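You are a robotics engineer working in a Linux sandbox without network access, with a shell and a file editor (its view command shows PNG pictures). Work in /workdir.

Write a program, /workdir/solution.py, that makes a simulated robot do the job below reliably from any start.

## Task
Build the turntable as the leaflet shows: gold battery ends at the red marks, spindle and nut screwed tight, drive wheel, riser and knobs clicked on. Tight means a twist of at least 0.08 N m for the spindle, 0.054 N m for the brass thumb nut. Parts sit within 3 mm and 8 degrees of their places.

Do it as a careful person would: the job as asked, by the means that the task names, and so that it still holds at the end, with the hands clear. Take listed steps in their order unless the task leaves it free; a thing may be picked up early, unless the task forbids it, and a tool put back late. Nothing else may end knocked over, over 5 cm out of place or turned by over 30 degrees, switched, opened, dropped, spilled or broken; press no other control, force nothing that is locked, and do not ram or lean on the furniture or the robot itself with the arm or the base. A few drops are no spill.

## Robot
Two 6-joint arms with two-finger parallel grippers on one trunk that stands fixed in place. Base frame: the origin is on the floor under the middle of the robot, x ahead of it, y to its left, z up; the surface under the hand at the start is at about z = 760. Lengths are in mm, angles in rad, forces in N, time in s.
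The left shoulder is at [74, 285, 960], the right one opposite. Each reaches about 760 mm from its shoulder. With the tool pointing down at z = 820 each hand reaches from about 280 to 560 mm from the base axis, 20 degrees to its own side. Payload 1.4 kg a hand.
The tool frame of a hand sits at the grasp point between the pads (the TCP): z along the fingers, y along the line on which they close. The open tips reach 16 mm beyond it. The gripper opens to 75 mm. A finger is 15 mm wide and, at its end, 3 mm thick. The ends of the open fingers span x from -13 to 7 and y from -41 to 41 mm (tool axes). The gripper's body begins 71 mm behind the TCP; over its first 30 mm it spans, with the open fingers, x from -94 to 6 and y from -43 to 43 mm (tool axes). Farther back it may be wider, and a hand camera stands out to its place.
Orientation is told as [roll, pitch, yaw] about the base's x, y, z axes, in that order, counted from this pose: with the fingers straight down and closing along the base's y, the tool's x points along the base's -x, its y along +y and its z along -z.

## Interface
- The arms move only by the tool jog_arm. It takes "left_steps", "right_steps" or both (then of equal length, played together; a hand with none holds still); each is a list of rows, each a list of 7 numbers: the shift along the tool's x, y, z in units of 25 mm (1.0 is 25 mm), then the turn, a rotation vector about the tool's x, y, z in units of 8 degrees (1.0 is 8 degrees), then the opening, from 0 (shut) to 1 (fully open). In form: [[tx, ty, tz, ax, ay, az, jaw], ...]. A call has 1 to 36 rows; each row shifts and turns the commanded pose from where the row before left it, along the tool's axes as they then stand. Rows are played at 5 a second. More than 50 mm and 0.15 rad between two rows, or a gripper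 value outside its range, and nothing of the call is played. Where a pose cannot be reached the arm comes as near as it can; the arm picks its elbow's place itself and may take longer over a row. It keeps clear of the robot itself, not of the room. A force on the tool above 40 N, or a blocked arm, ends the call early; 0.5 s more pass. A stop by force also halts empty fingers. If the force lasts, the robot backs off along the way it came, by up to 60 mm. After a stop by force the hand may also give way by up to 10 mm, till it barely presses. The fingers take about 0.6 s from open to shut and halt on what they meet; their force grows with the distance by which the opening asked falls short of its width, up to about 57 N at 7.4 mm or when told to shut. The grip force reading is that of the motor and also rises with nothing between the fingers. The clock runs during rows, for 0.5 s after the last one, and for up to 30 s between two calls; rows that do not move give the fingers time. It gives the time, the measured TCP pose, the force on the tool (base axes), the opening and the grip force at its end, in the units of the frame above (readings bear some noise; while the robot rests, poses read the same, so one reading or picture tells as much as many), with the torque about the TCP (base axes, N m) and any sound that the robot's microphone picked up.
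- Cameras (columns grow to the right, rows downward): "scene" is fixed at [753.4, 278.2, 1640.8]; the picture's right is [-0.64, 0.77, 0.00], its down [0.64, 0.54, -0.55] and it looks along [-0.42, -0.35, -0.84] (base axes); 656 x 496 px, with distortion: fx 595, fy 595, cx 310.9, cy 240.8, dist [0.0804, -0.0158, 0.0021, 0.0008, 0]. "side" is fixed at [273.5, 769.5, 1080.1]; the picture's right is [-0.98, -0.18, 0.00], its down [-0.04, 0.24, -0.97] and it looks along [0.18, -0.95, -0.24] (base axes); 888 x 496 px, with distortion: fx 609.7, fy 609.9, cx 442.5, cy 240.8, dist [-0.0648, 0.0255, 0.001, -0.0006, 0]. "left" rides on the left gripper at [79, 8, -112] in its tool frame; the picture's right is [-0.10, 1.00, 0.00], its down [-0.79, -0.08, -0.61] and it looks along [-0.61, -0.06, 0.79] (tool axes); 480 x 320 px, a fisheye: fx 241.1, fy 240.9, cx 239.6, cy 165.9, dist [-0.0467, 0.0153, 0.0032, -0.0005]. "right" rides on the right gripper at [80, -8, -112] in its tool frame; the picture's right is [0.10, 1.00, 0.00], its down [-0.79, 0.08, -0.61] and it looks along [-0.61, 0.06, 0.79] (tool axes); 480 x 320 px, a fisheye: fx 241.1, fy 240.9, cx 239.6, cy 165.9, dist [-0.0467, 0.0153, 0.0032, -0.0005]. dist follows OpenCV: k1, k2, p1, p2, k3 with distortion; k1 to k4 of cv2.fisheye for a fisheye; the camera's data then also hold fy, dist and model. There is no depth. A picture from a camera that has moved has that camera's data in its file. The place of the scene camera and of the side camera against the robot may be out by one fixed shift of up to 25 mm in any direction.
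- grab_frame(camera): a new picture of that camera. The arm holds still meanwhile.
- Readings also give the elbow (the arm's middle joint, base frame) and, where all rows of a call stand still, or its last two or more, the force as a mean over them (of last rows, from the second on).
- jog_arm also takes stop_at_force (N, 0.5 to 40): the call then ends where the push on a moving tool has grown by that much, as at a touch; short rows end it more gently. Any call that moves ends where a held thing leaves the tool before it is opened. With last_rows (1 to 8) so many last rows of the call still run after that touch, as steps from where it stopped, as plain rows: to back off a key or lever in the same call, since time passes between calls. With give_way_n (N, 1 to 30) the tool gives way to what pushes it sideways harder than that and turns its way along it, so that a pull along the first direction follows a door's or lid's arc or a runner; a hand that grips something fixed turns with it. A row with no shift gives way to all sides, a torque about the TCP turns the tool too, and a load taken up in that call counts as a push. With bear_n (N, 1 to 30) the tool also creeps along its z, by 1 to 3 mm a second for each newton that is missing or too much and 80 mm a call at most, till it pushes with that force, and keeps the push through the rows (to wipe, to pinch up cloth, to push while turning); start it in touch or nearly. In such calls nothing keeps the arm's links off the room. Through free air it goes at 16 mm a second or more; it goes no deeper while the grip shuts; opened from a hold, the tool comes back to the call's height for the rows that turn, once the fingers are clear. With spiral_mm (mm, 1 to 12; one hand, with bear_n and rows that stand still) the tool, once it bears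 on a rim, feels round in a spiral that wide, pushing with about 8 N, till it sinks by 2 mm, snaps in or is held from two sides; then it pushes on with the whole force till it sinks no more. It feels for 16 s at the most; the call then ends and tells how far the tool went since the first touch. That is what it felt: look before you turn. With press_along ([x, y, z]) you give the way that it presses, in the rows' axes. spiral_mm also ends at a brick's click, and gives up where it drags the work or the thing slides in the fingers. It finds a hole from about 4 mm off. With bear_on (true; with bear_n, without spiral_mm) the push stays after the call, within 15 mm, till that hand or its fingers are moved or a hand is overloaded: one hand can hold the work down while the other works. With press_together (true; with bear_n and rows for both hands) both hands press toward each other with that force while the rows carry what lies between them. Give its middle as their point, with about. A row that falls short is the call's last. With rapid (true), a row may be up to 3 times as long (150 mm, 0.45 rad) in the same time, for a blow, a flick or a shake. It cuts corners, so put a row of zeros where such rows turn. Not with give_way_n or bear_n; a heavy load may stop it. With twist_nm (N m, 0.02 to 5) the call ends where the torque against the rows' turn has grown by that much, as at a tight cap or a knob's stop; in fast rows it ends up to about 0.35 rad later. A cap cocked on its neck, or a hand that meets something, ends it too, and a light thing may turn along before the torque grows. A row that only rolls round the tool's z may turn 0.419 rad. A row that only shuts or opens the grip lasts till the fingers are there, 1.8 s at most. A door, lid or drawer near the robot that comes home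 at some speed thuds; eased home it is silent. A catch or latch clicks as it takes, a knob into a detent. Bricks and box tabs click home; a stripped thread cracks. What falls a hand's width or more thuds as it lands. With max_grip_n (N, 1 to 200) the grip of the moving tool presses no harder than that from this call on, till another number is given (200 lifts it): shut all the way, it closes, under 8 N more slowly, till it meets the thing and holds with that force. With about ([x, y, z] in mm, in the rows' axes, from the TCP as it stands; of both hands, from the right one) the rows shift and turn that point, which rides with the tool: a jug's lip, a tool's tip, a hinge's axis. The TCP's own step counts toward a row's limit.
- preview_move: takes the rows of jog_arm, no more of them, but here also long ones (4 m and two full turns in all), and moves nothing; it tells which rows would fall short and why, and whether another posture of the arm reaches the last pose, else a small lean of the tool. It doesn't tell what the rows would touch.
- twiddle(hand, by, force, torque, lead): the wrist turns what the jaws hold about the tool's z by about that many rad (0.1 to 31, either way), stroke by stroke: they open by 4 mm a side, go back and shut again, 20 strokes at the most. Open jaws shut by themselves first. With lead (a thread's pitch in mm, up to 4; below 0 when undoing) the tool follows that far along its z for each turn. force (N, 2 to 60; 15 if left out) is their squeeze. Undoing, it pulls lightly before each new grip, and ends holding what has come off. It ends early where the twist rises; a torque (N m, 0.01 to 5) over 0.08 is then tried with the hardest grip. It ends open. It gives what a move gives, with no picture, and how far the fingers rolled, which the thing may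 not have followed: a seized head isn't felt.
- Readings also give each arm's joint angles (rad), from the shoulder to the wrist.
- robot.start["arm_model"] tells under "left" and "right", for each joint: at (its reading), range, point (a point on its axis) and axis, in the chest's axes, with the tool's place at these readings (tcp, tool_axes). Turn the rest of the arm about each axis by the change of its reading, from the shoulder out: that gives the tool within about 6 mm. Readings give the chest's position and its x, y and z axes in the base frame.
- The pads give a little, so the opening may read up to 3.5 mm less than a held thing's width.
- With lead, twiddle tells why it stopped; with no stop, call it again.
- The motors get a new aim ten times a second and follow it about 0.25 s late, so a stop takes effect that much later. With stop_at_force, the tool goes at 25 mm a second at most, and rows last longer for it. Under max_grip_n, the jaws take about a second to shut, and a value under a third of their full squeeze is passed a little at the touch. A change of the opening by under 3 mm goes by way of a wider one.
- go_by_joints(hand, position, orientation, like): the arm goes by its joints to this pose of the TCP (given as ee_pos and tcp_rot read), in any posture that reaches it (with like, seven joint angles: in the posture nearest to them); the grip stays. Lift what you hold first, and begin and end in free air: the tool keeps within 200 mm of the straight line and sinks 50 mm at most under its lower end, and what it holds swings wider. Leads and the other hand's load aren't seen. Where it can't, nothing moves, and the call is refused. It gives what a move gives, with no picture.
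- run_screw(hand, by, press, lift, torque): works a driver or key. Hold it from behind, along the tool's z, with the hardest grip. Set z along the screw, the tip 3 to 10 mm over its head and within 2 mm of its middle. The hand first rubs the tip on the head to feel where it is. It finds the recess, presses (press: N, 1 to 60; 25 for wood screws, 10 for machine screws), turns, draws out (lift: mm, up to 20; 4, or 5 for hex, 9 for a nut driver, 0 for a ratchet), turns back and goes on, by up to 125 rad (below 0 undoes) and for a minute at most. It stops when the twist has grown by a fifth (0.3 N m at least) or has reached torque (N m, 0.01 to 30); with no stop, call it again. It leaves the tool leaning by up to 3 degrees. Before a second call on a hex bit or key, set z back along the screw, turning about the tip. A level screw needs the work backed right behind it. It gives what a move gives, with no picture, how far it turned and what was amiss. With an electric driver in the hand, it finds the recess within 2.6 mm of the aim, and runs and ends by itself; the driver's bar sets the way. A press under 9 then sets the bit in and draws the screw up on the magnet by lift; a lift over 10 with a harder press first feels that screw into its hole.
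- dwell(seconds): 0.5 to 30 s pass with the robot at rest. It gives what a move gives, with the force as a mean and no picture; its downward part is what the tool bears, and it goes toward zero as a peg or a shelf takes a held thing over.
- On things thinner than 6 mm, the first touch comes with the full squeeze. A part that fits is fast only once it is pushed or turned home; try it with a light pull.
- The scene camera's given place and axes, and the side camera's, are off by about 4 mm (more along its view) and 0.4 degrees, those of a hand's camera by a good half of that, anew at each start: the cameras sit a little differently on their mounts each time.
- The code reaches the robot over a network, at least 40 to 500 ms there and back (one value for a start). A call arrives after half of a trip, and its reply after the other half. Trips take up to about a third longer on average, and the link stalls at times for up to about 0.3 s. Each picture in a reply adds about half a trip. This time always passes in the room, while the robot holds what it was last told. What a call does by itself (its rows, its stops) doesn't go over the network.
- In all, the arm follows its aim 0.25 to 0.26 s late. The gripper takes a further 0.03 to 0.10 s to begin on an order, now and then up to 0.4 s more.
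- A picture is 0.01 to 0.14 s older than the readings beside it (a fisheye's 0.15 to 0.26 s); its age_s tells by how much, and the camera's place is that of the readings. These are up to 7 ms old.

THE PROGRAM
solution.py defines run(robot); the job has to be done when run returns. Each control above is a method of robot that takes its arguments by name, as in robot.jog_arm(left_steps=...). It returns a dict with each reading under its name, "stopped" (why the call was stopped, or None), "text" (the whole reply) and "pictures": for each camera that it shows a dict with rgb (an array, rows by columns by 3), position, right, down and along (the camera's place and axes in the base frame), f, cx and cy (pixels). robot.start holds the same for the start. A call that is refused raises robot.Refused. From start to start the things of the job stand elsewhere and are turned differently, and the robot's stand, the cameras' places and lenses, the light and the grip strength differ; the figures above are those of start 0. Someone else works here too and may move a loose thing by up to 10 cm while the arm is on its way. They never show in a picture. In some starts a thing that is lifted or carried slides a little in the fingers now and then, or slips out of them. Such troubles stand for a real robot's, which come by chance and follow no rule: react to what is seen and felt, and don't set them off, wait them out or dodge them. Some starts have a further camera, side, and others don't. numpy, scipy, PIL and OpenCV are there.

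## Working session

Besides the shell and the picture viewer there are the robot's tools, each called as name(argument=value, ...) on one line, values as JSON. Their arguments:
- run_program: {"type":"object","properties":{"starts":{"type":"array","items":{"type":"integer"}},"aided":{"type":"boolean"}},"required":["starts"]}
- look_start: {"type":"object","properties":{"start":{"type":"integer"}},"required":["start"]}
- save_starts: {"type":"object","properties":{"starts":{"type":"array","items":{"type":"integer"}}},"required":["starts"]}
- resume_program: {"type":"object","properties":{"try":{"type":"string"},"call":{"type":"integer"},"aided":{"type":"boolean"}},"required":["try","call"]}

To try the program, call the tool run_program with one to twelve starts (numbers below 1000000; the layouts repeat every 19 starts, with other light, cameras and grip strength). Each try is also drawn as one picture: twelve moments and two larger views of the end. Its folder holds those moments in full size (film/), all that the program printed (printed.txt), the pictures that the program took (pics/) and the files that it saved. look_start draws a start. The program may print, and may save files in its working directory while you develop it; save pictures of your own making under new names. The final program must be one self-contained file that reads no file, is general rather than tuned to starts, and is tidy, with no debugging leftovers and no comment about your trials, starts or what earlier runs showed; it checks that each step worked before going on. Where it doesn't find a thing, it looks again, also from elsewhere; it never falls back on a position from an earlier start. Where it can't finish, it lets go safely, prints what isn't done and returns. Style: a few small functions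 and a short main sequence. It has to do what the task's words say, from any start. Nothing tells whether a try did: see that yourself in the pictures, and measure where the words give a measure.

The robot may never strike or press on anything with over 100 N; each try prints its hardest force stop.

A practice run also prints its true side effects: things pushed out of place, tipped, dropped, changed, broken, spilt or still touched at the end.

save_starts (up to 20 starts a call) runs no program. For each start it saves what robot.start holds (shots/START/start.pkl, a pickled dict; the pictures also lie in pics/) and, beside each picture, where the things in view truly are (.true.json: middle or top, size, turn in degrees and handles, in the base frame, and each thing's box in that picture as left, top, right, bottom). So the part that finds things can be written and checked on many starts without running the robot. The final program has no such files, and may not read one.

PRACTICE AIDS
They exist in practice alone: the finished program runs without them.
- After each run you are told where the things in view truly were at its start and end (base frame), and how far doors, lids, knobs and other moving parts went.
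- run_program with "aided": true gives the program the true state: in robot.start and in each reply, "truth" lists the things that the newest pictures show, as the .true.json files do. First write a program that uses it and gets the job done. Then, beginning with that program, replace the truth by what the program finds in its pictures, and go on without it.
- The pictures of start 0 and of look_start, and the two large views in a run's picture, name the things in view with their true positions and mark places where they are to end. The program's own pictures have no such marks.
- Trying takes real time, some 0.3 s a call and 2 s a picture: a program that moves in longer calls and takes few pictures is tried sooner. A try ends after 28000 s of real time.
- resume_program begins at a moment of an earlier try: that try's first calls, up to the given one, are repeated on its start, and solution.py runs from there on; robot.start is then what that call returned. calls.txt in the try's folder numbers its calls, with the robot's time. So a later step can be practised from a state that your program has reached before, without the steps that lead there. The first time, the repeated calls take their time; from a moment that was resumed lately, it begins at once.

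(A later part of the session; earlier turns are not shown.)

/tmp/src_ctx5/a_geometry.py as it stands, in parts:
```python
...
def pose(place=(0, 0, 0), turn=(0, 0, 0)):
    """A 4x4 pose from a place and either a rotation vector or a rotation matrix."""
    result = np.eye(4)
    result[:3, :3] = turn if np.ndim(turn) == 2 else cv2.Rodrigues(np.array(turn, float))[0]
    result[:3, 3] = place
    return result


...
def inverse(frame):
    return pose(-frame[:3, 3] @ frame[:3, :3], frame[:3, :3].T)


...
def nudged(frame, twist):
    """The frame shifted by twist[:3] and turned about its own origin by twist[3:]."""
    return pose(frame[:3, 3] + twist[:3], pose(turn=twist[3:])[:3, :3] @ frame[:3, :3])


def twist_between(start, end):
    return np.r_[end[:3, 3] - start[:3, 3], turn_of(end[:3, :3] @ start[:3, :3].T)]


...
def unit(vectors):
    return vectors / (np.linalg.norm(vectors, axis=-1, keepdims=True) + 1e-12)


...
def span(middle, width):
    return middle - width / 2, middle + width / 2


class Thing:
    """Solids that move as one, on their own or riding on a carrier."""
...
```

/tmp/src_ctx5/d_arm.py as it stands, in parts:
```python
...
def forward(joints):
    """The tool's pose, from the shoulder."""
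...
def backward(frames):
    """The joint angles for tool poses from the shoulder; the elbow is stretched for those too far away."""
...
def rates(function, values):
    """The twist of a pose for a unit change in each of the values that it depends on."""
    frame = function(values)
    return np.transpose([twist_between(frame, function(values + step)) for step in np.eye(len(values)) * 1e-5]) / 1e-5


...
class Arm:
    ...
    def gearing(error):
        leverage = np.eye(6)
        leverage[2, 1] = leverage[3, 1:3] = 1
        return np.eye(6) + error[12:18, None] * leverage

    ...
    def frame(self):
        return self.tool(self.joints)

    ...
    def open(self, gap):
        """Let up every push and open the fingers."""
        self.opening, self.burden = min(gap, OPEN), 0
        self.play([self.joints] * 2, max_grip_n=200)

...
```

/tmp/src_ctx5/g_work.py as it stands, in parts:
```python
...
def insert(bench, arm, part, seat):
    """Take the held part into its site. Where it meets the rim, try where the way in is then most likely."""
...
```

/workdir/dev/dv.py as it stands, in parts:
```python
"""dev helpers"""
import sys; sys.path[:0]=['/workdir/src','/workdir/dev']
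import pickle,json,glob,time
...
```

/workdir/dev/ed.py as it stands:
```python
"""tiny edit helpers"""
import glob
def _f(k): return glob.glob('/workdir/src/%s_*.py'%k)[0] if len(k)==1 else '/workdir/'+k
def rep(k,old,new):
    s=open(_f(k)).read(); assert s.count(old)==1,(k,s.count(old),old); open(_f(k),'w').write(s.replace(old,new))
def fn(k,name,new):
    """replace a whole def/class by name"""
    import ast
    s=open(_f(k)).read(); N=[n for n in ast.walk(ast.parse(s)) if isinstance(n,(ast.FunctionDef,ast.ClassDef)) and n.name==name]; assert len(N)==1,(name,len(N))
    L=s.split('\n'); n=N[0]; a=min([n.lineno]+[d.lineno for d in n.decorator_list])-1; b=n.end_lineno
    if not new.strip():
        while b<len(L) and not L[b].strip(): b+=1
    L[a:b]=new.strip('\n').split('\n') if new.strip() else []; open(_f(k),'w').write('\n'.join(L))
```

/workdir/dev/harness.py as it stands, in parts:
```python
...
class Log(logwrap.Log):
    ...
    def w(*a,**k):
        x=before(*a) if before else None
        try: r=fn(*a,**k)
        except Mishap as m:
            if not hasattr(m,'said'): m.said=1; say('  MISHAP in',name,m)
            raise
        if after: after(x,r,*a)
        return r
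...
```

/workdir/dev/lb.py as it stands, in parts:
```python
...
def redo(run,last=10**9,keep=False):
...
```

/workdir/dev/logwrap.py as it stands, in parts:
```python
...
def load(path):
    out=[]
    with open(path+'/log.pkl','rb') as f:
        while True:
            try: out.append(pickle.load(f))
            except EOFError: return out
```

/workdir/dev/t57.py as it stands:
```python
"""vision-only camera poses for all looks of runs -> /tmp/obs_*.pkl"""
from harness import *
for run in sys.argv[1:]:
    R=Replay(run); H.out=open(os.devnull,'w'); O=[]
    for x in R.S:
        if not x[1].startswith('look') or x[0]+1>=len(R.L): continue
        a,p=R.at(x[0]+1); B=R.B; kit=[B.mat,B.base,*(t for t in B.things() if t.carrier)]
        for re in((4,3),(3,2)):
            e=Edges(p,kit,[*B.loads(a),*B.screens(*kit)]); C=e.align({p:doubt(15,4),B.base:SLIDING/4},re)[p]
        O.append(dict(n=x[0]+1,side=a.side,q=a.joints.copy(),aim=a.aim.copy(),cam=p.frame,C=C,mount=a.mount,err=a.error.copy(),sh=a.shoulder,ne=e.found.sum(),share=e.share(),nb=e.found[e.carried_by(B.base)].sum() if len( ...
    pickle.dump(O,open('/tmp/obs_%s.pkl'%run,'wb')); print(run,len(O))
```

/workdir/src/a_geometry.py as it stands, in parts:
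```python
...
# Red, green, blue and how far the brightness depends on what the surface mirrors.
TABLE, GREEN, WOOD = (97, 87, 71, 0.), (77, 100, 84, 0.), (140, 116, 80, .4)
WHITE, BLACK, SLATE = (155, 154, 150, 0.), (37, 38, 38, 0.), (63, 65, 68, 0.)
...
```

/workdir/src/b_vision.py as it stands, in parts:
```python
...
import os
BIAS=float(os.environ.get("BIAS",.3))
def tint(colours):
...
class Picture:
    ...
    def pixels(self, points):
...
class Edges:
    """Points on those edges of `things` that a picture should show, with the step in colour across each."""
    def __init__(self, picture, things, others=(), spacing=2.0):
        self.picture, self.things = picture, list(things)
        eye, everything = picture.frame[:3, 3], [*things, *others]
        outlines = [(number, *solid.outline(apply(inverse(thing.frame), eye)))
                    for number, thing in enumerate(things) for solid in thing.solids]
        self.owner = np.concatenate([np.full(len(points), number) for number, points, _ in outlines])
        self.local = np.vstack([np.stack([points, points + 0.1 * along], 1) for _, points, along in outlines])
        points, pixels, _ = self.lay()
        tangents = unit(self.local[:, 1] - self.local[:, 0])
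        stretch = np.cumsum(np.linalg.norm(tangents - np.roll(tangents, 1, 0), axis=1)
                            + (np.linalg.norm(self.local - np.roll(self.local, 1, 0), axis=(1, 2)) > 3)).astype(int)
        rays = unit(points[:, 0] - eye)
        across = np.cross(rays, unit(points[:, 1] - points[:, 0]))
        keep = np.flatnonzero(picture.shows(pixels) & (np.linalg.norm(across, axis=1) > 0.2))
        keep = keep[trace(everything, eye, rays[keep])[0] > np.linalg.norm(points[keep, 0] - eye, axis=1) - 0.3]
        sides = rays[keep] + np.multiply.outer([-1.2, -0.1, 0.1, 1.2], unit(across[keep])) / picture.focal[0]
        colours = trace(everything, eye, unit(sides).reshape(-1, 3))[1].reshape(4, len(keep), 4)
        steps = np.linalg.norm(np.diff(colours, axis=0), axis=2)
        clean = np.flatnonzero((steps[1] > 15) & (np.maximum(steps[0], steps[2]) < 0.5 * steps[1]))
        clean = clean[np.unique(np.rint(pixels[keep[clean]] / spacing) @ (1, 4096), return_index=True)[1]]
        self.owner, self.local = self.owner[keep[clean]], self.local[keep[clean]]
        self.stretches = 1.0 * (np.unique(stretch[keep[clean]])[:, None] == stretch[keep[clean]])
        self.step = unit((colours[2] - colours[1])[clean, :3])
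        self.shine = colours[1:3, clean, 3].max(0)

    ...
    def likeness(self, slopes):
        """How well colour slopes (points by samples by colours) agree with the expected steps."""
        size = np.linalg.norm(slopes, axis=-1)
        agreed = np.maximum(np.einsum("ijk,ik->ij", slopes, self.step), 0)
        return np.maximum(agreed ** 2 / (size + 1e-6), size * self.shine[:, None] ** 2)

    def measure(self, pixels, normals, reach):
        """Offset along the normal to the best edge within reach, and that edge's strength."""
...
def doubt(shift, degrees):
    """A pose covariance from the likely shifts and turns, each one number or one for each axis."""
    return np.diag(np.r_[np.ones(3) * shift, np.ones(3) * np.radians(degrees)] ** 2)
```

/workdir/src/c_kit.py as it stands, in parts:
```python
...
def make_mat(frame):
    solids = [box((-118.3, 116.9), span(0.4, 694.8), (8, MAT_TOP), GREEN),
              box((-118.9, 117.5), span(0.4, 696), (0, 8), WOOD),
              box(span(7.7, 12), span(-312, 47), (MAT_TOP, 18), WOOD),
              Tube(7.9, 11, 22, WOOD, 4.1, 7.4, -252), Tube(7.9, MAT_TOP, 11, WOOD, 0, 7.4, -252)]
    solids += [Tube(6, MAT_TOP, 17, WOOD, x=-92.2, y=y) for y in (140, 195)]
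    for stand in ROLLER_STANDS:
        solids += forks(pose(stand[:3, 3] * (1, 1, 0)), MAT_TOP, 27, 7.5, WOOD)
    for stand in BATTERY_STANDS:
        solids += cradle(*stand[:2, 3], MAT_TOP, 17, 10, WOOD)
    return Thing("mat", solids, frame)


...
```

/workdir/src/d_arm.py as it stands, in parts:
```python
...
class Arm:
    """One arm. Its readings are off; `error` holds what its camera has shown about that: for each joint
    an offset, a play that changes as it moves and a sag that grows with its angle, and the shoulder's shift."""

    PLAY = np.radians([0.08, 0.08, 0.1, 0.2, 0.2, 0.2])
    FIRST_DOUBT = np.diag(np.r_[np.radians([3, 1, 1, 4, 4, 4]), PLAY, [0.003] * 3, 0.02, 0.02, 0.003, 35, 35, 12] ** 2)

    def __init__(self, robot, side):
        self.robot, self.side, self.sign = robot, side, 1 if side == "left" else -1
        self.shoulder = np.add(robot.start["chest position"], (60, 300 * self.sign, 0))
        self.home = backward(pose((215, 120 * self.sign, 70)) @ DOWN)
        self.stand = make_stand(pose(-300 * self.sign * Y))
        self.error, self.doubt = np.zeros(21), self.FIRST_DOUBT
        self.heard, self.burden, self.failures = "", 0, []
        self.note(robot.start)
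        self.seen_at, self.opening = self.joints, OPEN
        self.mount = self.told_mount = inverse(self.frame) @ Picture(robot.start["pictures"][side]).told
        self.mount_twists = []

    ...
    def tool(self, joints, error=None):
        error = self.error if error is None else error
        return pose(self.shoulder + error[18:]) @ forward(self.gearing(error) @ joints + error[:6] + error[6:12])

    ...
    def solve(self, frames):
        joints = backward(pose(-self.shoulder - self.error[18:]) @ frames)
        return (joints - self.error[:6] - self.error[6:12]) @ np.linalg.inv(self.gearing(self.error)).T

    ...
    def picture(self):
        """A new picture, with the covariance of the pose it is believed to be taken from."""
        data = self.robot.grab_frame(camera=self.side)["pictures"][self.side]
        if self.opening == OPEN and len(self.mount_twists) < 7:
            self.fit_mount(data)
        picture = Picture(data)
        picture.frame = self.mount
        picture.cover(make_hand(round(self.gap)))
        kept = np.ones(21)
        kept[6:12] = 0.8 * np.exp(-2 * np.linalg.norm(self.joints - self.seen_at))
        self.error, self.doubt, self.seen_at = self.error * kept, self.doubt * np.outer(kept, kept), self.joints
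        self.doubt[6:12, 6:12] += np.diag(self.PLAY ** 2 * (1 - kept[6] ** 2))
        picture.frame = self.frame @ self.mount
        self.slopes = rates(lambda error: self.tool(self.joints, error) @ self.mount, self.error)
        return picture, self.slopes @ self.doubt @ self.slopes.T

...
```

View /workdir/v/a.png

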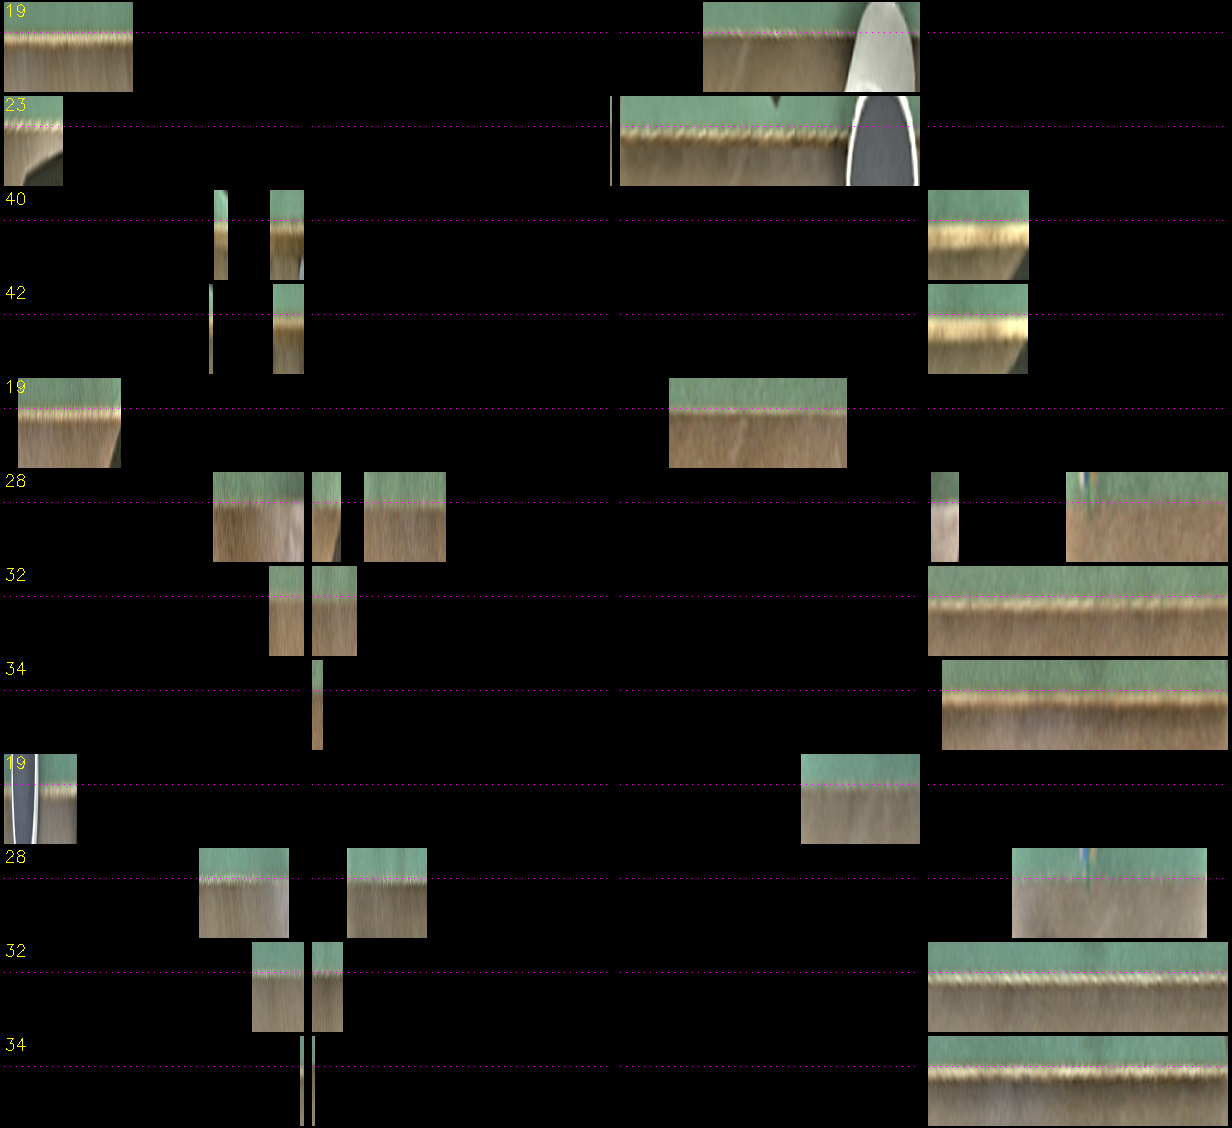

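```bash
cd /workdir/dev && cat > /tmp/e1.py <<'E'
import sys; sys.path.insert(0,'/workdir/dev')
from ed import *
rep('a','(97, 87, 71, 0.), (77, 100, 84, 0.), (140, 116, 80, .4)','(97, 87, 71, 0.), (77, 100, 84, 0.), (97, 87, 71, 0.)')
rep('b','''        self.step = unit((colours[2] - colours[1])[clean, :3])
''','''        self.by_hue = (colours[1:3, clean].sum(0) == np.add(GREEN, WOOD)).all(1)[:, None]
        step, brown = (colours[2] - colours[1])[clean, :3], unit(np.array(WOOD[:3]))
        self.step = unit(step - self.by_hue * np.outer(step @ brown, brown))
''')
rep('b','''        return np.maximum(agreed ** 2 / (size + 1e-6), size * self.shine[:, None] ** 2)''','''        return np.where(self.by_hue, agreed, np.maximum(agreed ** 2 / (size + 1e-6), size * self.shine[:, None] ** 2))''')
E
python /tmp/e1.py && for b in .4; do BIAS=$b python lb.py 0 | cut -c1-150; done
cat > t62.py <<'E'
"""mean offsets (mm, outward) of the mat's four edges in views with many other edges"""
from lb import *
A=[]
for run in('017_start35','017_start26','017_start19'):
    O,B=redo(run,300,True); mat=Thing('m',B.mat.solids[:2],B.mat.frame)
    for o in O[3:]:
        p=o['p']; e=Edges(p,[mat],[B.base,B.stand]); P,u,n=e.lay(); off,st=e.measure(u,n,2); L=e.local[:,0]
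        for k,(ax,sg) in enumerate(((0,-1),(0,1),(1,-1),(1,1))):
            m=(L[:,ax]*sg>(116,346)[ax])&(st>5)&(np.linalg.norm(P[:,0]-p.frame[:3,3],axis=1)<280); g=((p.pixels(P[:,0]+sg*B.mat.frame[:3,ax])-u)*n).sum(1)
            if m.sum()>20: A.append((k,np.median(off[m]/g[m]),o['ne']))
    A=np.array(A); print(run,[(int((A[:,0]==k).sum()),A[A[:,0]==k,1].mean().round(2),A[A[:,0]==k,1].std().round(2)) for k in range(4)]); A=[]
E
BIAS=.4 python t62.py
```

```text
017_start19 66 fail 0 res [0.86 1.16 0.79 0.3  0.18 0.16] max 4.6 inn [1.02 1.43 0.97] share 0.86 0.76 base [0.13 0.17 0.03]
017_start26 67 fail 0 res [1.37 1.22 1.44 0.36 0.17 0.13] max 6.4 inn [1.11 1.24 1.81] share 0.86 0.77 base [0.15 0.12 0.11]
017_start35 17 fail 0 res [0.57 1.07 0.51 0.3  0.16 0.13] max 2.1 inn [0.97 1.52 0.62] share 0.84 0.65 base [0.17 0.17 0.07]
016_start1 14 fail 0 res [1.72 1.31 0.39 0.17 0.42 0.13] max 4.8 inn [3.95 2.51 0.98] share 0.86 0.74 base [0.17 0.25 0.12]
016_start3 14 fail 0 res [1.71 1.31 0.63 0.4  0.3  0.13] max 5.1 inn [3.98 1.73 1.36] share 0.87 0.80 base [0.36 0.12 0.16]
016_start5 14 fail 0 res [0.92 1.18 0.87 0.21 0.22 0.12] max 3.9 inn [4.33 2.59 2.37] share 0.87 0.76 base [0.16 0.07 0.05]
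016_start7 14 fail 0 res [2.11 2.69 0.87 0.43 0.34 0.26] max 8.0 inn [4.59 2.31 1.17] share 0.87 0.74 base [0.24 0.15 0.19]
016_start8 14 fail 0 res [1.   1.45 0.83 0.31 0.27 0.14] max 3.5 inn [3.85 2.46 1.26] share 0.86 0.74 base [0.05 0.27 0.05]
016_start12 14 fail 0 res [1.1  1.34 0.98 0.22 0.3  0.16] max 3.2 inn [1.98 1.78 1.18] share 0.88 0.80 base [0.24 0.15 0.09]
016_start13 14 fail 0 res [0.87 1.06 0.63 0.2  0.28 0.15] max 2.3 inn [3.05 4.87 0.84] share 0.85 0.75 base [0.25 0.23 0.14]
016_start14 14 fail 0 res [1.27 1.91 1.19 0.4  0.27 0.35] max 4.0 inn [3.31 4.62 3.19] share 0.89 0.82 base [0.09 0.26 0.05]
016_start16 14 fail 0 res [1.72 1.84 0.8  0.29 0.27 0.25] max 5.5 inn [2.26 2.7  0.93] share 0.85 0.60 base [0.19 0.21 0.07]
016_start17 14 fail 0 res [1.22 1.29 0.83 0.25 0.31 0.07] max 4.1 inn [3.25 1.4  1.14] share 0.84 0.67 base [0.36 0.15 0.22]
ALL [1.26 1.39 1.   0.32 0.24 0.17]
017_start35 [(13, np.float64(0.03), np.float64(0.28)), (3, np.float64(0.03), np.float64(0.11)), (7, np.float64(0.81), np.float64(0.51)), (3, np.float64(0.09), np.float64(0.05))]
017_start26 [(30, np.float64(-0.05), np.float64(0.18)), (37, np.float64(0.42), np.float64(0.22)), (15, np.float64(0.62), np.float64(0.31)), (3, np.float64(0.05), np.float64(0.08))]
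017_start19 [(24, np.float64(-0.06), np.float64(0.2)), (40, np.float64(0.44), np.float64(0.2)), (17, np.float64(0.66), np.float64(0.3)), (3, np.float64(0.0), np.float64(0.04))]
```

```bash
cd /workdir/dev && cat > /tmp/e1.py <<'E'
import sys; sys.path.insert(0,'/workdir/dev')
from ed import *
rep('c','''box((-118.3, 116.9), span(0.4, 694.8), (8, MAT_TOP), GREEN),
              box((-118.9, 117.5), span(0.4, 696), (0, 8), WOOD),''','''box(span(-0.35, 236), span(0, 696), (8, MAT_TOP), GREEN),
              box(span(-0.35, 238), span(0, 698), (0, 8), WOOD),''')
E
python /tmp/e1.py; BIAS=.4 python t62.py &  BIAS=.4 python lb.py 2.8 017_start19 017_start26 | cut -c1-150; wait
```

```text
017_start19 66 fail 0 res [0.8  1.14 0.84 0.29 0.2  0.14] max 4.8 inn [1.   1.4  1.08] share 0.88 0.76 base [0.14 0.14 0.05]
    21 l [ -6. 373. 127.] (-10, 105) 216 0.88 [ 2.4 -1.6  1.7 -0.6 -0.3  0.1]
    23 l [-116.  444.  125.] (-10, 120) 49 1.00 [ 3.  -3.1  1.  -0.8 -0.3  0.3]
    167 l [-93. -87.  26.] (15, -90) 1014 0.85 [ 1.   3.  -3.5  0.9 -0.3  0. ]
017_start26 67 fail 0 res [1.26 1.19 1.43 0.34 0.16 0.14] max 5.9 inn [1.1  1.21 1.8 ] share 0.87 0.76 base [0.13 0.11 0.09]
    21 l [ 25. 282. 126.] (-7, -75) 312 0.94 [ 4.6 -3.5  0.2 -0.8 -0.1 -0.1]
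    23 l [-62. 361. 126.] (-8, -59) 132 0.97 [ 5.  -3.1 -0.5 -0.7  0.  -0.1]
    34 r [ -75. -453.  128.] (-10, -75) 329 0.94 [ 2.4  0.9  1.3  0.2 -0.3 -0.1]
    165 l [-93. -90.  58.] (1, -135) 981 0.78 [-0.3  2.3 -1.6  0.5  0.  -0.1]
    192 l [17. 36. 65.] (1, 0) 1466 0.86 [ 1.7 -1.   2.  -0.4 -0.3  0.1]
    194 l [ -77. -192.   51.] (5, -1) 1396 0.87 [-1.5  1.8 -3.2  0.7 -0.1 -0.1]
    271 l [ -80. -295.   57.] (15, -61) 477 0.95 [-1.2  1.5 -3.2  0.6 -0.3 -0.3]
    277 l [ -75. -292.   31.] (15, -60) 456 0.87 [ 0.8  2.3 -3.3  0.5 -0.2 -0.1]
    355 l [ -36. -238.   89.] (-6, -151) 806 0.83 [-0.7  1.8 -2.6  0.7  0.  -0. ]
ALL [1.06 1.17 1.18 0.32 0.18 0.14]
017_start35 [(13, np.float64(0.03), np.float64(0.26)), (3, np.float64(-0.27), np.float64(0.25)), (7, np.float64(0.2), np.float64(0.39)), (3, np.float64(0.08), np.float64(0.06))]
017_start26 [(29, np.float64(-0.07), np.float64(0.17)), (36, np.float64(-0.12), np.float64(0.28)), (14, np.float64(-0.03), np.float64(0.28)), (2, np.float64(0.02), np.float64(0.02))]
017_start19 [(24, np.float64(-0.09), np.float64(0.19)), (40, np.float64(-0.03), np.float64(0.18)), (16, np.float64(0.04), np.float64(0.22)), (3, np.float64(-0.0), np.float64(0.03))]
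```

```bash
cd /workdir/dev && sed -i 's/os.environ.get("BIAS",.3)/os.environ.get("BIAS",.4)/' ../src/b_vision.py && (python t57.py 017_start19 & python t57.py 017_start26; wait) && cat > t63.py <<'E'
from harness import *
from scipy.optimize import least_squares
EX=dict(tilt=[.02]*2,mount=[2,2,2,.02,.02,.02],scale=[.02]*6,links=[3]*6,sin1=[.02]*12,sin2=[.01]*12,grav=[.02]*6)
def fit(O,keys):
    mount=O[-1]['mount']; sh=O[0]['sh']; idx=np.cumsum([15]+[len(EX[k]) for k in keys])
    def cam(e,q,play=0):
        x={k:np.zeros(len(v)) for k,v in EX.items()}; x.update({k:e[a:b] for k,a,b in zip(keys,idx,idx[1:])})
        E=np.r_[e[:6],np.zeros(6)+play,e[6:15]]
        j=Arm.gearing(E)@q+E[:6]+E[6:12]+x['scale']*q+x['sin1'][:6]*np.sin(q)+x['sin1'][6:]*np.cos(q)+x['sin2'][:6]*np.sin(2*q)+x['sin2'][6:]*np.cos(2*q)
        g=np.array([np.sin(q[1]),np.cos(q[1]+q[2]-.24),np.sin(q[1:4].sum())]); j[1]+=x['grav'][:3]@g; j[2]+=x['grav'][3:]@g
        F=pose(sh+E[18:],np.r_[x['tilt'],0])
        for ax,l,an,d in zip(AXES,LINKS,j,x['links']): F=F@pose(turn=ax*an)@pose(l+d*unit(l))
        return F@nudged(mount,x['mount'])
    sd=np.concatenate([np.sqrt(np.diag(Arm.FIRST_DOUBT))[np.r_[0:6,12:21]]]+[EX[k] for k in keys])
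    e0=np.r_[O[-1]['err'][np.r_[0:6,12:21]],np.zeros(len(sd)-15)]; W=[]
    for o in O:
        J=rates(lambda p:cam(e0,o['q'],p),np.zeros(6)); W.append(np.linalg.cholesky(np.linalg.inv(o['C']+J@np.diag(Arm.PLAY**2/4)@J.T)).T)
    f=lambda e:np.concatenate([w@twist_between(cam(e,o['q']),o['cam']) for o,w in zip(O,W)]+[e/sd])
    r=least_squares(f,e0,x_scale=sd,max_nfev=4)
    return r.x,2*r.cost
for run in sys.argv[1:]:
    for side in('left','right'):
        O=[o for o in pickle.load(open('/tmp/obs_%s.pkl'%run,'rb')) if o['side']==side and o['ne']>100]
        if len(O)<12: continue
        for keys in([],*[[k] for k in EX]):
            e,c=fit(O,keys); print(run,side,len(O),keys,'%.0f'%c,e[15:]*(1 if keys in(['mount'],['links']) else 57.3))
E
python t63.py 017_start19 > /tmp/o1 & python t63.py 017_start26; wait; cat /tmp/o1
```

```text
017_start26 67
017_start19 66
017_start26 left 44 [] 52898393 []
017_start26 left 44 ['tilt'] 52909026 [-2.77 -1.33]
017_start26 left 44 ['mount'] 52251818 [ 0.34 -0.41  2.97  0.02  0.13  0.  ]
017_start26 left 44 ['scale'] 52753265 [-0.33 -1.38 -0.38 -3.2  -0.23 -0.58]
017_start26 left 44 ['links'] 52604218 [ 0.86  5.48 -1.35 -6.62  0.   -6.7 ]
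017_start26 left 44 ['sin1'] 52275914 [-0.29 -1.15 -0.38 -2.76 -0.21 -0.45  0.61 -2.07 -0.43  2.35 -2.18  0.56]
017_start26 left 44 ['sin2'] 52707931 [-0.12 -0.54 -0.17 -0.91 -0.11 -0.12  0.1  -0.31 -0.14 -0.13 -0.56  0.34]
017_start26 left 44 ['grav'] 53537783 [-1.15 -2.28  0.23  0.13 -0.34 -0.25]
017_start26 right 23 [] 37096215 []
017_start26 right 23 ['tilt'] 36575817 [ 3.52 -0.27]
017_start26 right 23 ['mount'] 36209251 [ 0.38 -0.02  1.75 -0.01  0.08 -0.  ]
017_start26 right 23 ['scale'] 36879066 [-1.06 -2.58  0.91 -1.66 -0.52 -0.32]
017_start26 right 23 ['links'] 36911491 [-0.26  2.97 -1.23 -4.22 -0.   -4.21]
017_start26 right 23 ['sin1'] 36667001 [-0.9  -2.14  0.84 -1.36 -0.5  -0.11 -0.26 -1.7  -0.43  0.86  2.   -0.21]
017_start26 right 23 ['sin2'] 37000544 [-0.25 -0.67  0.33 -0.34 -0.22  0.1   0.19  0.17  0.01 -0.15  0.4  -0.05]
017_start26 right 23 ['grav'] 37584878 [-2.04 -2.62  0.57 -0.64 -0.66  0.03]
017_start19 left 12 [] 12519307 []
017_start19 left 12 ['tilt'] 12284038 [-8.23 -0.98]
017_start19 left 12 ['mount'] 12700589 [-2.38 -0.66  1.61  0.11  0.05 -0.01]
017_start19 left 12 ['scale'] 12462380 [-4.26 -3.    1.16  0.22  1.33  1.95]
017_start19 left 12 ['links'] 12518864 [-3.04 -0.08 -3.87 -3.57  0.   -1.92]
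017_start19 left 12 ['sin1'] 12882411 [-4.28 -2.77  1.13  0.5   1.5   2.19 -0.12 -1.76 -0.75  0.38 -5.1   0.32]
017_start19 left 12 ['sin2'] 12418278 [-1.4  -0.89  0.57 -0.1   0.6   1.36 -0.78  0.36 -0.08  0.35 -1.24  0.07]
017_start19 left 12 ['grav'] 17533533 [-2.39 -2.92  0.63 -1.07 -1.18  0.38]
017_start19 right 53 [] 105326672 []
017_start19 right 53 ['tilt'] 104026690 [5.22 2.35]
017_start19 right 53 ['mount'] 105757932 [-1.54  1.84  2.32 -0.12  0.08  0.01]
017_start19 right 53 ['scale'] 104306082 [-4.22 -1.31  1.15  0.89  0.01  2.49]
017_start19 right 53 ['links'] 105378027 [-1.53 -0.37 -3.28 -6.41  0.   -5.29]
017_start19 right 53 ['sin1'] 106043925 [-4.24 -1.26  0.8   1.16  0.09  2.74 -1.39 -0.19 -0.53  0.72  4.32  0.3 ]
017_start19 right 53 ['sin2'] 104997141 [-1.25 -0.2   0.35 -0.41  0.06  1.3  -0.05  0.54  0.11  0.42  0.98 -0.32]
017_start19 right 53 ['grav'] 107169608 [-1.27 -1.05  0.11 -0.89 -0.57  0.41]
```

```bash
cd /workdir/dev && sed -i "s/return F@nudged(mount/return F@DOWN@nudged(mount/" t63.py; python t63.py 017_start19 > /tmp/o1 & python t63.py 017_start26; wait; cat /tmp/o1
```

```text
017_start26 left 44 [] 1144 []
017_start26 left 44 ['tilt'] 288 [ 0.1  -1.44]
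017_start26 left 44 ['mount'] 1048 [-0.12  0.3  -1.28  0.   -0.   -0.  ]
017_start26 left 44 ['scale'] 1115 [-0.07  0.47 -0.38 -0.36 -0.7  -0.07]
017_start26 left 44 ['links'] 1103 [ 1.17 -1.02 -1.29 -1.14  0.   -1.47]
017_start26 left 44 ['sin1'] 980 [-0.58 -0.74 -0.43 -0.17 -0.53 -0.14  1.04 -1.46 -0.75  0.01  1.09 -0.05]
017_start26 left 44 ['sin2'] 971 [-0.19 -0.43 -0.21 -0.07 -0.25 -0.04  0.29 -0.27 -0.21  0.    0.98 -0.03]
017_start26 left 44 ['grav'] 1055 [-0.39 -0.26  1.02  0.36 -0.31 -0.66]
017_start26 right 23 [] 371 []
017_start26 right 23 ['tilt'] 185 [-0.03 -0.89]
017_start26 right 23 ['mount'] 328 [-0.14  0.09 -2.42 -0.    0.   -0.  ]
017_start26 right 23 ['scale'] 354 [ 0.09  0.42 -0.34 -0.24 -0.    0.01]
017_start26 right 23 ['links'] 344 [ 1.09  0.23 -1.8  -3.3   0.   -1.28]
017_start26 right 23 ['sin1'] 330 [-0.22  0.24 -0.36 -0.37 -0.14  0.16 -0.44 -0.1  -1.06 -0.01  0.81 -0.01]
017_start26 right 23 ['sin2'] 330 [-0.16  0.05 -0.18 -0.13 -0.17  0.09 -0.04 -0.08 -0.36 -0.16  0.27  0.06]
017_start26 right 23 ['grav'] 311 [-0.04  1.16 -0.28  0.16  0.27 -0.95]
017_start19 left 12 [] 337 []
017_start19 left 12 ['tilt'] 81 [-0.04 -1.66]
017_start19 left 12 ['mount'] 280 [ 0.69  0.41 -4.1   0.    0.01  0.  ]
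017_start19 left 12 ['scale'] 305 [-0.18  0.89 -0.35 -0.85  0.3   0.29]
017_start19 left 12 ['links'] 305 [-6.77  0.31  1.01 -2.32  0.   -1.35]
017_start19 left 12 ['sin1'] 281 [-0.23 -0.92 -0.59 -0.8   0.21  0.33  0.55 -2.71  0.56 -0.24  0.4  -0.12]
017_start19 left 12 ['sin2'] 259 [-0.06 -1.56 -0.43 -0.3   0.05  0.13  0.21 -0.92  0.55 -0.19  0.22 -0.23]
017_start19 left 12 ['grav'] 289 [ 0.77 -2.23  0.33  0.7  -0.66 -1.47]
017_start19 right 53 [] 586 []
017_start19 right 53 ['tilt'] 392 [-0.   -0.69]
017_start19 right 53 ['mount'] 545 [-0.32 -0.04 -2.12 -0.    0.    0.  ]
017_start19 right 53 ['scale'] 571 [-0.03 -0.06 -0.41 -0.08 -0.27  0.  ]
017_start19 right 53 ['links'] 569 [ 0.59 -1.36 -0.68  1.65  0.   -1.37]
017_start19 right 53 ['sin1'] 562 [-0.14  0.22 -0.41  0.14 -0.31  0.13 -0.21  0.38 -0.24 -0.25 -0.16 -0.14]
017_start19 right 53 ['sin2'] 561 [-0.13  0.14 -0.22  0.12 -0.23  0.06 -0.03  0.11 -0.12 -0.04 -0.09 -0.02]
017_start19 right 53 ['grav'] 569 [-0.07  0.28 -0.08  0.46  0.63 -0.09]
```

```bash
cd /workdir/dev && sed -i "s/for keys in(\[\],\*\[\[k\] for k in EX\]):/for keys in(['tilt'],*[[k,'tilt'] for k in list(EX)[1:]]):/; s/e\[15:\]\*(1 if keys in(\['mount'\],\['links'\])/e[15:]*(1 if keys[0] in('mount','links')/; s/grav=\[.02\]\*6)/grav=[.02]*6,twist=[.01]*18)/; s/for ax,l,an,d in zip(AXES,LINKS,j,x\['links'\]): F=F@pose(turn=ax\*an)@pose(l+d\*unit(l))/for ax,l,an,d,tw in zip(AXES,LINKS,j,x['links'],x['twist'].reshape(6,3)): F=F@pose(turn=ax*an)@pose(l+d*unit(l),tw)/; s/tilt=\[.02\]/tilt=[.04]/" t63.py; python t63.py 017_start19 > /tmp/o1 & python t63.py 017_start26; wait; cat /tmp/o1
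```

```text
017_start26 left 44 ['tilt'] 286 [ 0.1  -1.45]
017_start26 left 44 ['mount', 'tilt'] 272 [-0.03  0.15 -0.23  0.   -0.   -0.    0.   -0.02]
017_start26 left 44 ['scale', 'tilt'] 283 [ 0.01  0.1  -0.15 -0.16 -0.28 -0.03  0.11 -1.43]
017_start26 left 44 ['links', 'tilt'] 280 [ 1.97 -0.51 -0.85 -0.38 -0.   -0.58  0.   -0.03]
017_start26 left 44 ['sin1', 'tilt'] 256 [-0.28 -0.23 -0.16 -0.26 -0.23 -0.13  0.58 -0.37  0.02  0.15  0.04  0.13  0.09 -1.42]
017_start26 left 44 ['sin2', 'tilt'] 252 [-0.11 -0.16 -0.07 -0.11 -0.12 -0.04  0.15 -0.06  0.02 -0.01  0.02  0.06  0.09 -1.42]
017_start26 left 44 ['grav', 'tilt'] 281 [-0.04  0.62  0.19  0.15 -0.03 -0.25  0.11 -1.44]
017_start26 left 44 ['twist', 'tilt'] 262 [-0.13  0.26  0.05 -0.03  0.11 -0.05 -0.22 -0.01  0.02  0.02  0.68 -0.22  0.02 -0.18 -0.02 -0.03 -0.07  0.26  0.09 -1.45]
017_start26 right 23 ['tilt'] 185 [-0.03 -0.9 ]
017_start26 right 23 ['mount', 'tilt'] 150 [-0.63  0.17 -1.2  -0.    0.   -0.   -0.   -0.02]
017_start26 right 23 ['scale', 'tilt'] 178 [-0.06  0.14  0.06  0.54 -0.33 -0.   -0.04 -0.91]
017_start26 right 23 ['links', 'tilt'] 172 [-0.6  -0.26  1.31  0.23 -0.   -1.35 -0.   -0.02]
017_start26 right 23 ['sin1', 'tilt'] 174 [-0.16  0.53  0.07  0.09 -0.41  0.09 -0.06  0.45 -0.11  0.52  0.11 -0.12 -0.07 -0.91]
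017_start26 right 23 ['sin2', 'tilt'] 174 [-0.11  0.21  0.05 -0.16 -0.31  0.05  0.08 -0.02 -0.02  0.21  0.   -0.03 -0.09 -0.9 ]
017_start26 right 23 ['grav', 'tilt'] 177 [ 0.18  0.82  0.05  0.1  -0.21 -0.51  0.04 -0.88]
017_start26 right 23 ['twist', 'tilt'] 145 [-0.07  0.19  0.09  0.08 -0.02  0.02 -0.2  -0.02 -0.18  0.04 -0.52 -0.14  0.04  0.07 -0.    0.02  0.22  0.64 -0.01 -0.92]
017_start19 left 12 ['tilt'] 79 [-0.04 -1.67]
017_start19 left 12 ['mount', 'tilt'] 72 [-0.53  0.4  -0.65  0.   -0.   -0.   -0.   -0.03]
017_start19 left 12 ['scale', 'tilt'] 73 [ 0.02  0.42 -0.11 -0.75 -0.23  0.06 -0.08 -1.65]
017_start19 left 12 ['links', 'tilt'] 76 [-2.16  0.2   0.2   0.23 -0.   -1.22 -0.   -0.03]
017_start19 left 12 ['sin1', 'tilt'] 64 [-0.18  0.37 -0.16 -0.78 -0.27  0.06  0.65 -0.15  0.73 -0.13  0.31  0.03 -0.02 -1.64]
017_start19 left 12 ['sin2', 'tilt'] 61 [-0.12 -0.13 -0.12 -0.39 -0.15  0.01  0.16 -0.26  0.41 -0.24  0.13  0.   -0.02 -1.63]
017_start19 left 12 ['grav', 'tilt'] 73 [ 0.46 -0.15  0.23  0.28 -0.33 -0.28 -0.06 -1.64]
017_start19 left 12 ['twist', 'tilt'] 68 [-0.58  0.23  0.03 -0.    0.06  0.37 -0.    0.01 -0.11  0.06 -0.18  0.09  0.06 -0.01 -0.07 -0.13 -0.    0.09  0.03 -1.64]
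017_start19 right 53 ['tilt'] 392 [-0.   -0.69]
017_start19 right 53 ['mount', 'tilt'] 361 [-0.53 -0.03 -1.33 -0.    0.    0.   -0.   -0.01]
017_start19 right 53 ['scale', 'tilt'] 388 [-0.04 -0.03 -0.17  0.07 -0.42 -0.04  0.   -0.68]
017_start19 right 53 ['links', 'tilt'] 366 [ 1.22 -1.28 -0.29  2.3   0.   -1.98 -0.   -0.01]
017_start19 right 53 ['sin1', 'tilt'] 385 [-0.08 -0.17 -0.16  0.23 -0.46 -0.05  0.22 -0.11  0.2  -0.06 -0.48 -0.07 -0.   -0.7 ]
017_start19 right 53 ['sin2', 'tilt'] 381 [-0.14 -0.14 -0.07  0.06 -0.25 -0.01  0.11  0.05  0.08  0.09 -0.3  -0.03 -0.   -0.71]
017_start19 right 53 ['grav', 'tilt'] 385 [-0.16  0.26 -0.22  0.26  0.34  0.23  0.01 -0.69]
017_start19 right 53 ['twist', 'tilt'] 363 [-0.01  0.17  0.03 -0.11  0.08  0.07 -0.13  0.02  0.01  0.01 -0.44 -0.13  0.01  0.03 -0.01  0.05  0.12  0.    0.01 -0.71]
```

```bash
cd /workdir/dev && cat > /tmp/e1.py <<'E'
import sys; sys.path.insert(0,'/workdir/dev')
from ed import *
rep('d',"and the shoulder's shift.","and the shoulder's pose.")
rep('d','''    PLAY = np.radians([0.08, 0.08, 0.1, 0.2, 0.2, 0.2])
    FIRST_DOUBT = np.diag(np.r_[np.radians([3, 1, 1, 4, 4, 4]), PLAY, [0.003] * 3, 0.02, 0.02, 0.003, 35, 35, 12] ** 2)
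''','''    PLAY = np.radians([0.06, 0.06, 0.07, 0.14, 0.14, 0.14])
    FIRST_DOUBT = block_diag(np.diag(np.r_[np.radians([3, 1, 1, 4, 4, 4]), PLAY, [0.003] * 3, 0.02, 0.02, 0.003] ** 2),
                             doubt((35, 35, 12), (0.3, 1.3, 0)))
''')
rep('d','self.error, self.doubt = np.zeros(21)','self.error, self.doubt = np.zeros(24)')
rep('d','kept = np.ones(21)','kept = np.ones(24)')
rep('d','''        return pose(self.shoulder + error[18:]) @ forward(self.gearing(error) @ joints + error[:6] + error[6:12])''','''        return nudged(pose(self.shoulder), error[18:]) @ forward(self.gearing(error) @ joints + error[:6] + error[6:12])''')
rep('d','backward(pose(-self.shoulder - self.error[18:]) @ frames)','backward(inverse(nudged(pose(self.shoulder), self.error[18:])) @ frames)')
E
python /tmp/e1.py; for b in .25 .4; do BIAS=$b python lb.py 3.5 | cut -c1-150; done
```

```text
017_start19 66 fail 0 res [0.6  0.81 0.44 0.1  0.15 0.12] max 2.1 inn [0.98 1.18 0.63] share 0.88 0.75 base [0.15 0.15 0.05]
017_start26 67 fail 0 res [0.85 0.65 0.48 0.12 0.14 0.11] max 3.7 inn [0.92 0.91 0.73] share 0.87 0.53 base [0.79 5.59 0.13]
    21 l [ 25. 282. 126.] (-7, -75) 314 0.95 [ 3.1 -2.  -0.4 -0.   0.2 -0.2]
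017_start35 17 fail 0 res [0.52 0.78 0.37 0.15 0.13 0.14] max 1.8 inn [1.06 1.41 0.84] share 0.89 0.76 base [0.12 0.28 0.08]
016_start1 14 fail 0 res [1.28 0.73 0.33 0.16 0.32 0.1 ] max 2.8 inn [3.56 2.12 0.75] share 0.87 0.74 base [0.14 0.22 0.09]
016_start3 14 fail 0 res [1.02 0.55 0.49 0.16 0.28 0.1 ] max 2.8 inn [3.88 1.53 1.17] share 0.88 0.80 base [0.29 0.16 0.15]
016_start5 14 fail 0 res [0.8  1.15 0.82 0.22 0.17 0.12] max 3.4 inn [4.24 2.82 2.91] share 0.88 0.76 base [0.17 0.06 0.05]
016_start7 14 fail 0 res [1.05 1.76 0.84 0.38 0.34 0.22] max 3.9 inn [4.45 1.93 1.16] share 0.88 0.77 base [0.31 0.19 0.21]
    10 l [-28. 372. 124.] (-10, -60) 140 0.99 [ 2.1 -3.3 -0.5  0.7  0.5 -0.1]
016_start8 14 fail 0 res [0.5  1.03 0.48 0.26 0.17 0.13] max 2.2 inn [3.53 2.62 1.06] share 0.86 0.72 base [0.06 0.18 0.04]
016_start12 14 fail 0 res [1.16 0.93 0.58 0.14 0.38 0.12] max 3.0 inn [1.66 1.07 1.09] share 0.89 0.83 base [0.23 0.15 0.1 ]
016_start13 14 fail 0 res [0.67 0.66 0.79 0.12 0.29 0.14] max 2.5 inn [3.28 4.78 1.23] share 0.85 0.75 base [0.29 0.22 0.14]
016_start14 14 fail 0 res [1.09 1.48 0.73 0.15 0.27 0.31] max 3.1 inn [3.47 4.92 3.17] share 0.90 0.84 base [0.09 0.23 0.03]
016_start16 14 fail 0 res [0.81 1.09 0.68 0.36 0.27 0.19] max 3.0 inn [1.48 2.81 0.81] share 0.86 0.61 base [0.13 0.18 0.06]
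016_start17 14 fail 0 res [0.96 0.95 0.56 0.25 0.31 0.1 ] max 2.4 inn [3.21 1.26 0.9 ] share 0.86 0.68 base [0.38 0.19 0.21]
ALL [0.84 0.92 0.55 0.18 0.22 0.14]
017_start19 66 fail 0 res [0.58 0.81 0.44 0.1  0.15 0.12] max 2.1 inn [0.87 1.13 0.62] share 0.87 0.75 base [0.12 0.13 0.05]
017_start26 67 fail 0 res [0.87 0.64 0.48 0.12 0.14 0.11] max 3.8 inn [0.88 0.88 0.7 ] share 0.87 0.76 base [0.13 0.12 0.11]
    21 l [ 25. 282. 126.] (-7, -75) 315 0.94 [ 3.1 -2.  -0.6 -0.1  0.2 -0.2]
017_start35 17 fail 0 res [0.45 0.77 0.37 0.12 0.14 0.13] max 1.7 inn [0.88 1.29 0.83] share 0.88 0.77 base [0.15 0.19 0.07]
016_start1 14 fail 0 res [1.36 0.74 0.35 0.16 0.37 0.1 ] max 3.3 inn [3.6  2.15 0.77] share 0.87 0.75 base [0.12 0.22 0.11]
016_start3 14 fail 0 res [0.89 0.56 0.54 0.17 0.29 0.11] max 2.4 inn [3.88 1.55 1.18] share 0.88 0.78 base [0.28 0.12 0.16]
016_start5 14 fail 0 res [0.79 1.13 0.76 0.24 0.18 0.11] max 3.6 inn [4.31 2.82 2.67] share 0.87 0.75 base [0.14 0.07 0.04]
    10 l [-71. 439. 114.] (-29, 120) 182 0.84 [-2.1 -2.7  1.   0.7 -0.2  0.1]
016_start7 14 fail 0 res [1.09 1.87 0.89 0.4  0.35 0.22] max 4.3 inn [4.44 1.93 1.2 ] share 0.88 0.75 base [0.25 0.16 0.17]
    10 l [-28. 372. 125.] (-10, -60) 141 0.99 [ 2.4 -3.6 -0.1  0.7  0.5 -0.1]
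016_start8 14 fail 0 res [0.55 1.02 0.48 0.21 0.19 0.13] max 2.1 inn [3.57 2.5  1.14] share 0.86 0.73 base [0.06 0.17 0.04]
016_start12 14 fail 0 res [1.02 0.88 0.63 0.14 0.38 0.11] max 2.6 inn [1.58 0.99 1.15] share 0.88 0.83 base [0.21 0.14 0.1 ]
016_start13 14 fail 0 res [0.64 0.68 0.63 0.12 0.25 0.13] max 1.9 inn [3.19 4.74 0.96] share 0.85 0.75 base [0.26 0.21 0.13]
016_start14 14 fail 0 res [1.07 1.53 0.83 0.17 0.26 0.29] max 3.2 inn [3.53 4.92 3.17] share 0.90 0.82 base [0.09 0.22 0.03]
016_start16 14 fail 0 res [0.84 1.08 0.61 0.33 0.28 0.19] max 3.2 inn [1.59 2.81 0.79] share 0.85 0.58 base [0.15 0.18 0.06]
016_start17 14 fail 0 res [0.99 1.02 0.67 0.26 0.32 0.08] max 3.1 inn [3.23 1.27 1.03] share 0.86 0.70 base [0.35 0.17 0.19]
ALL [0.83 0.93 0.55 0.18 0.22 0.14]
```

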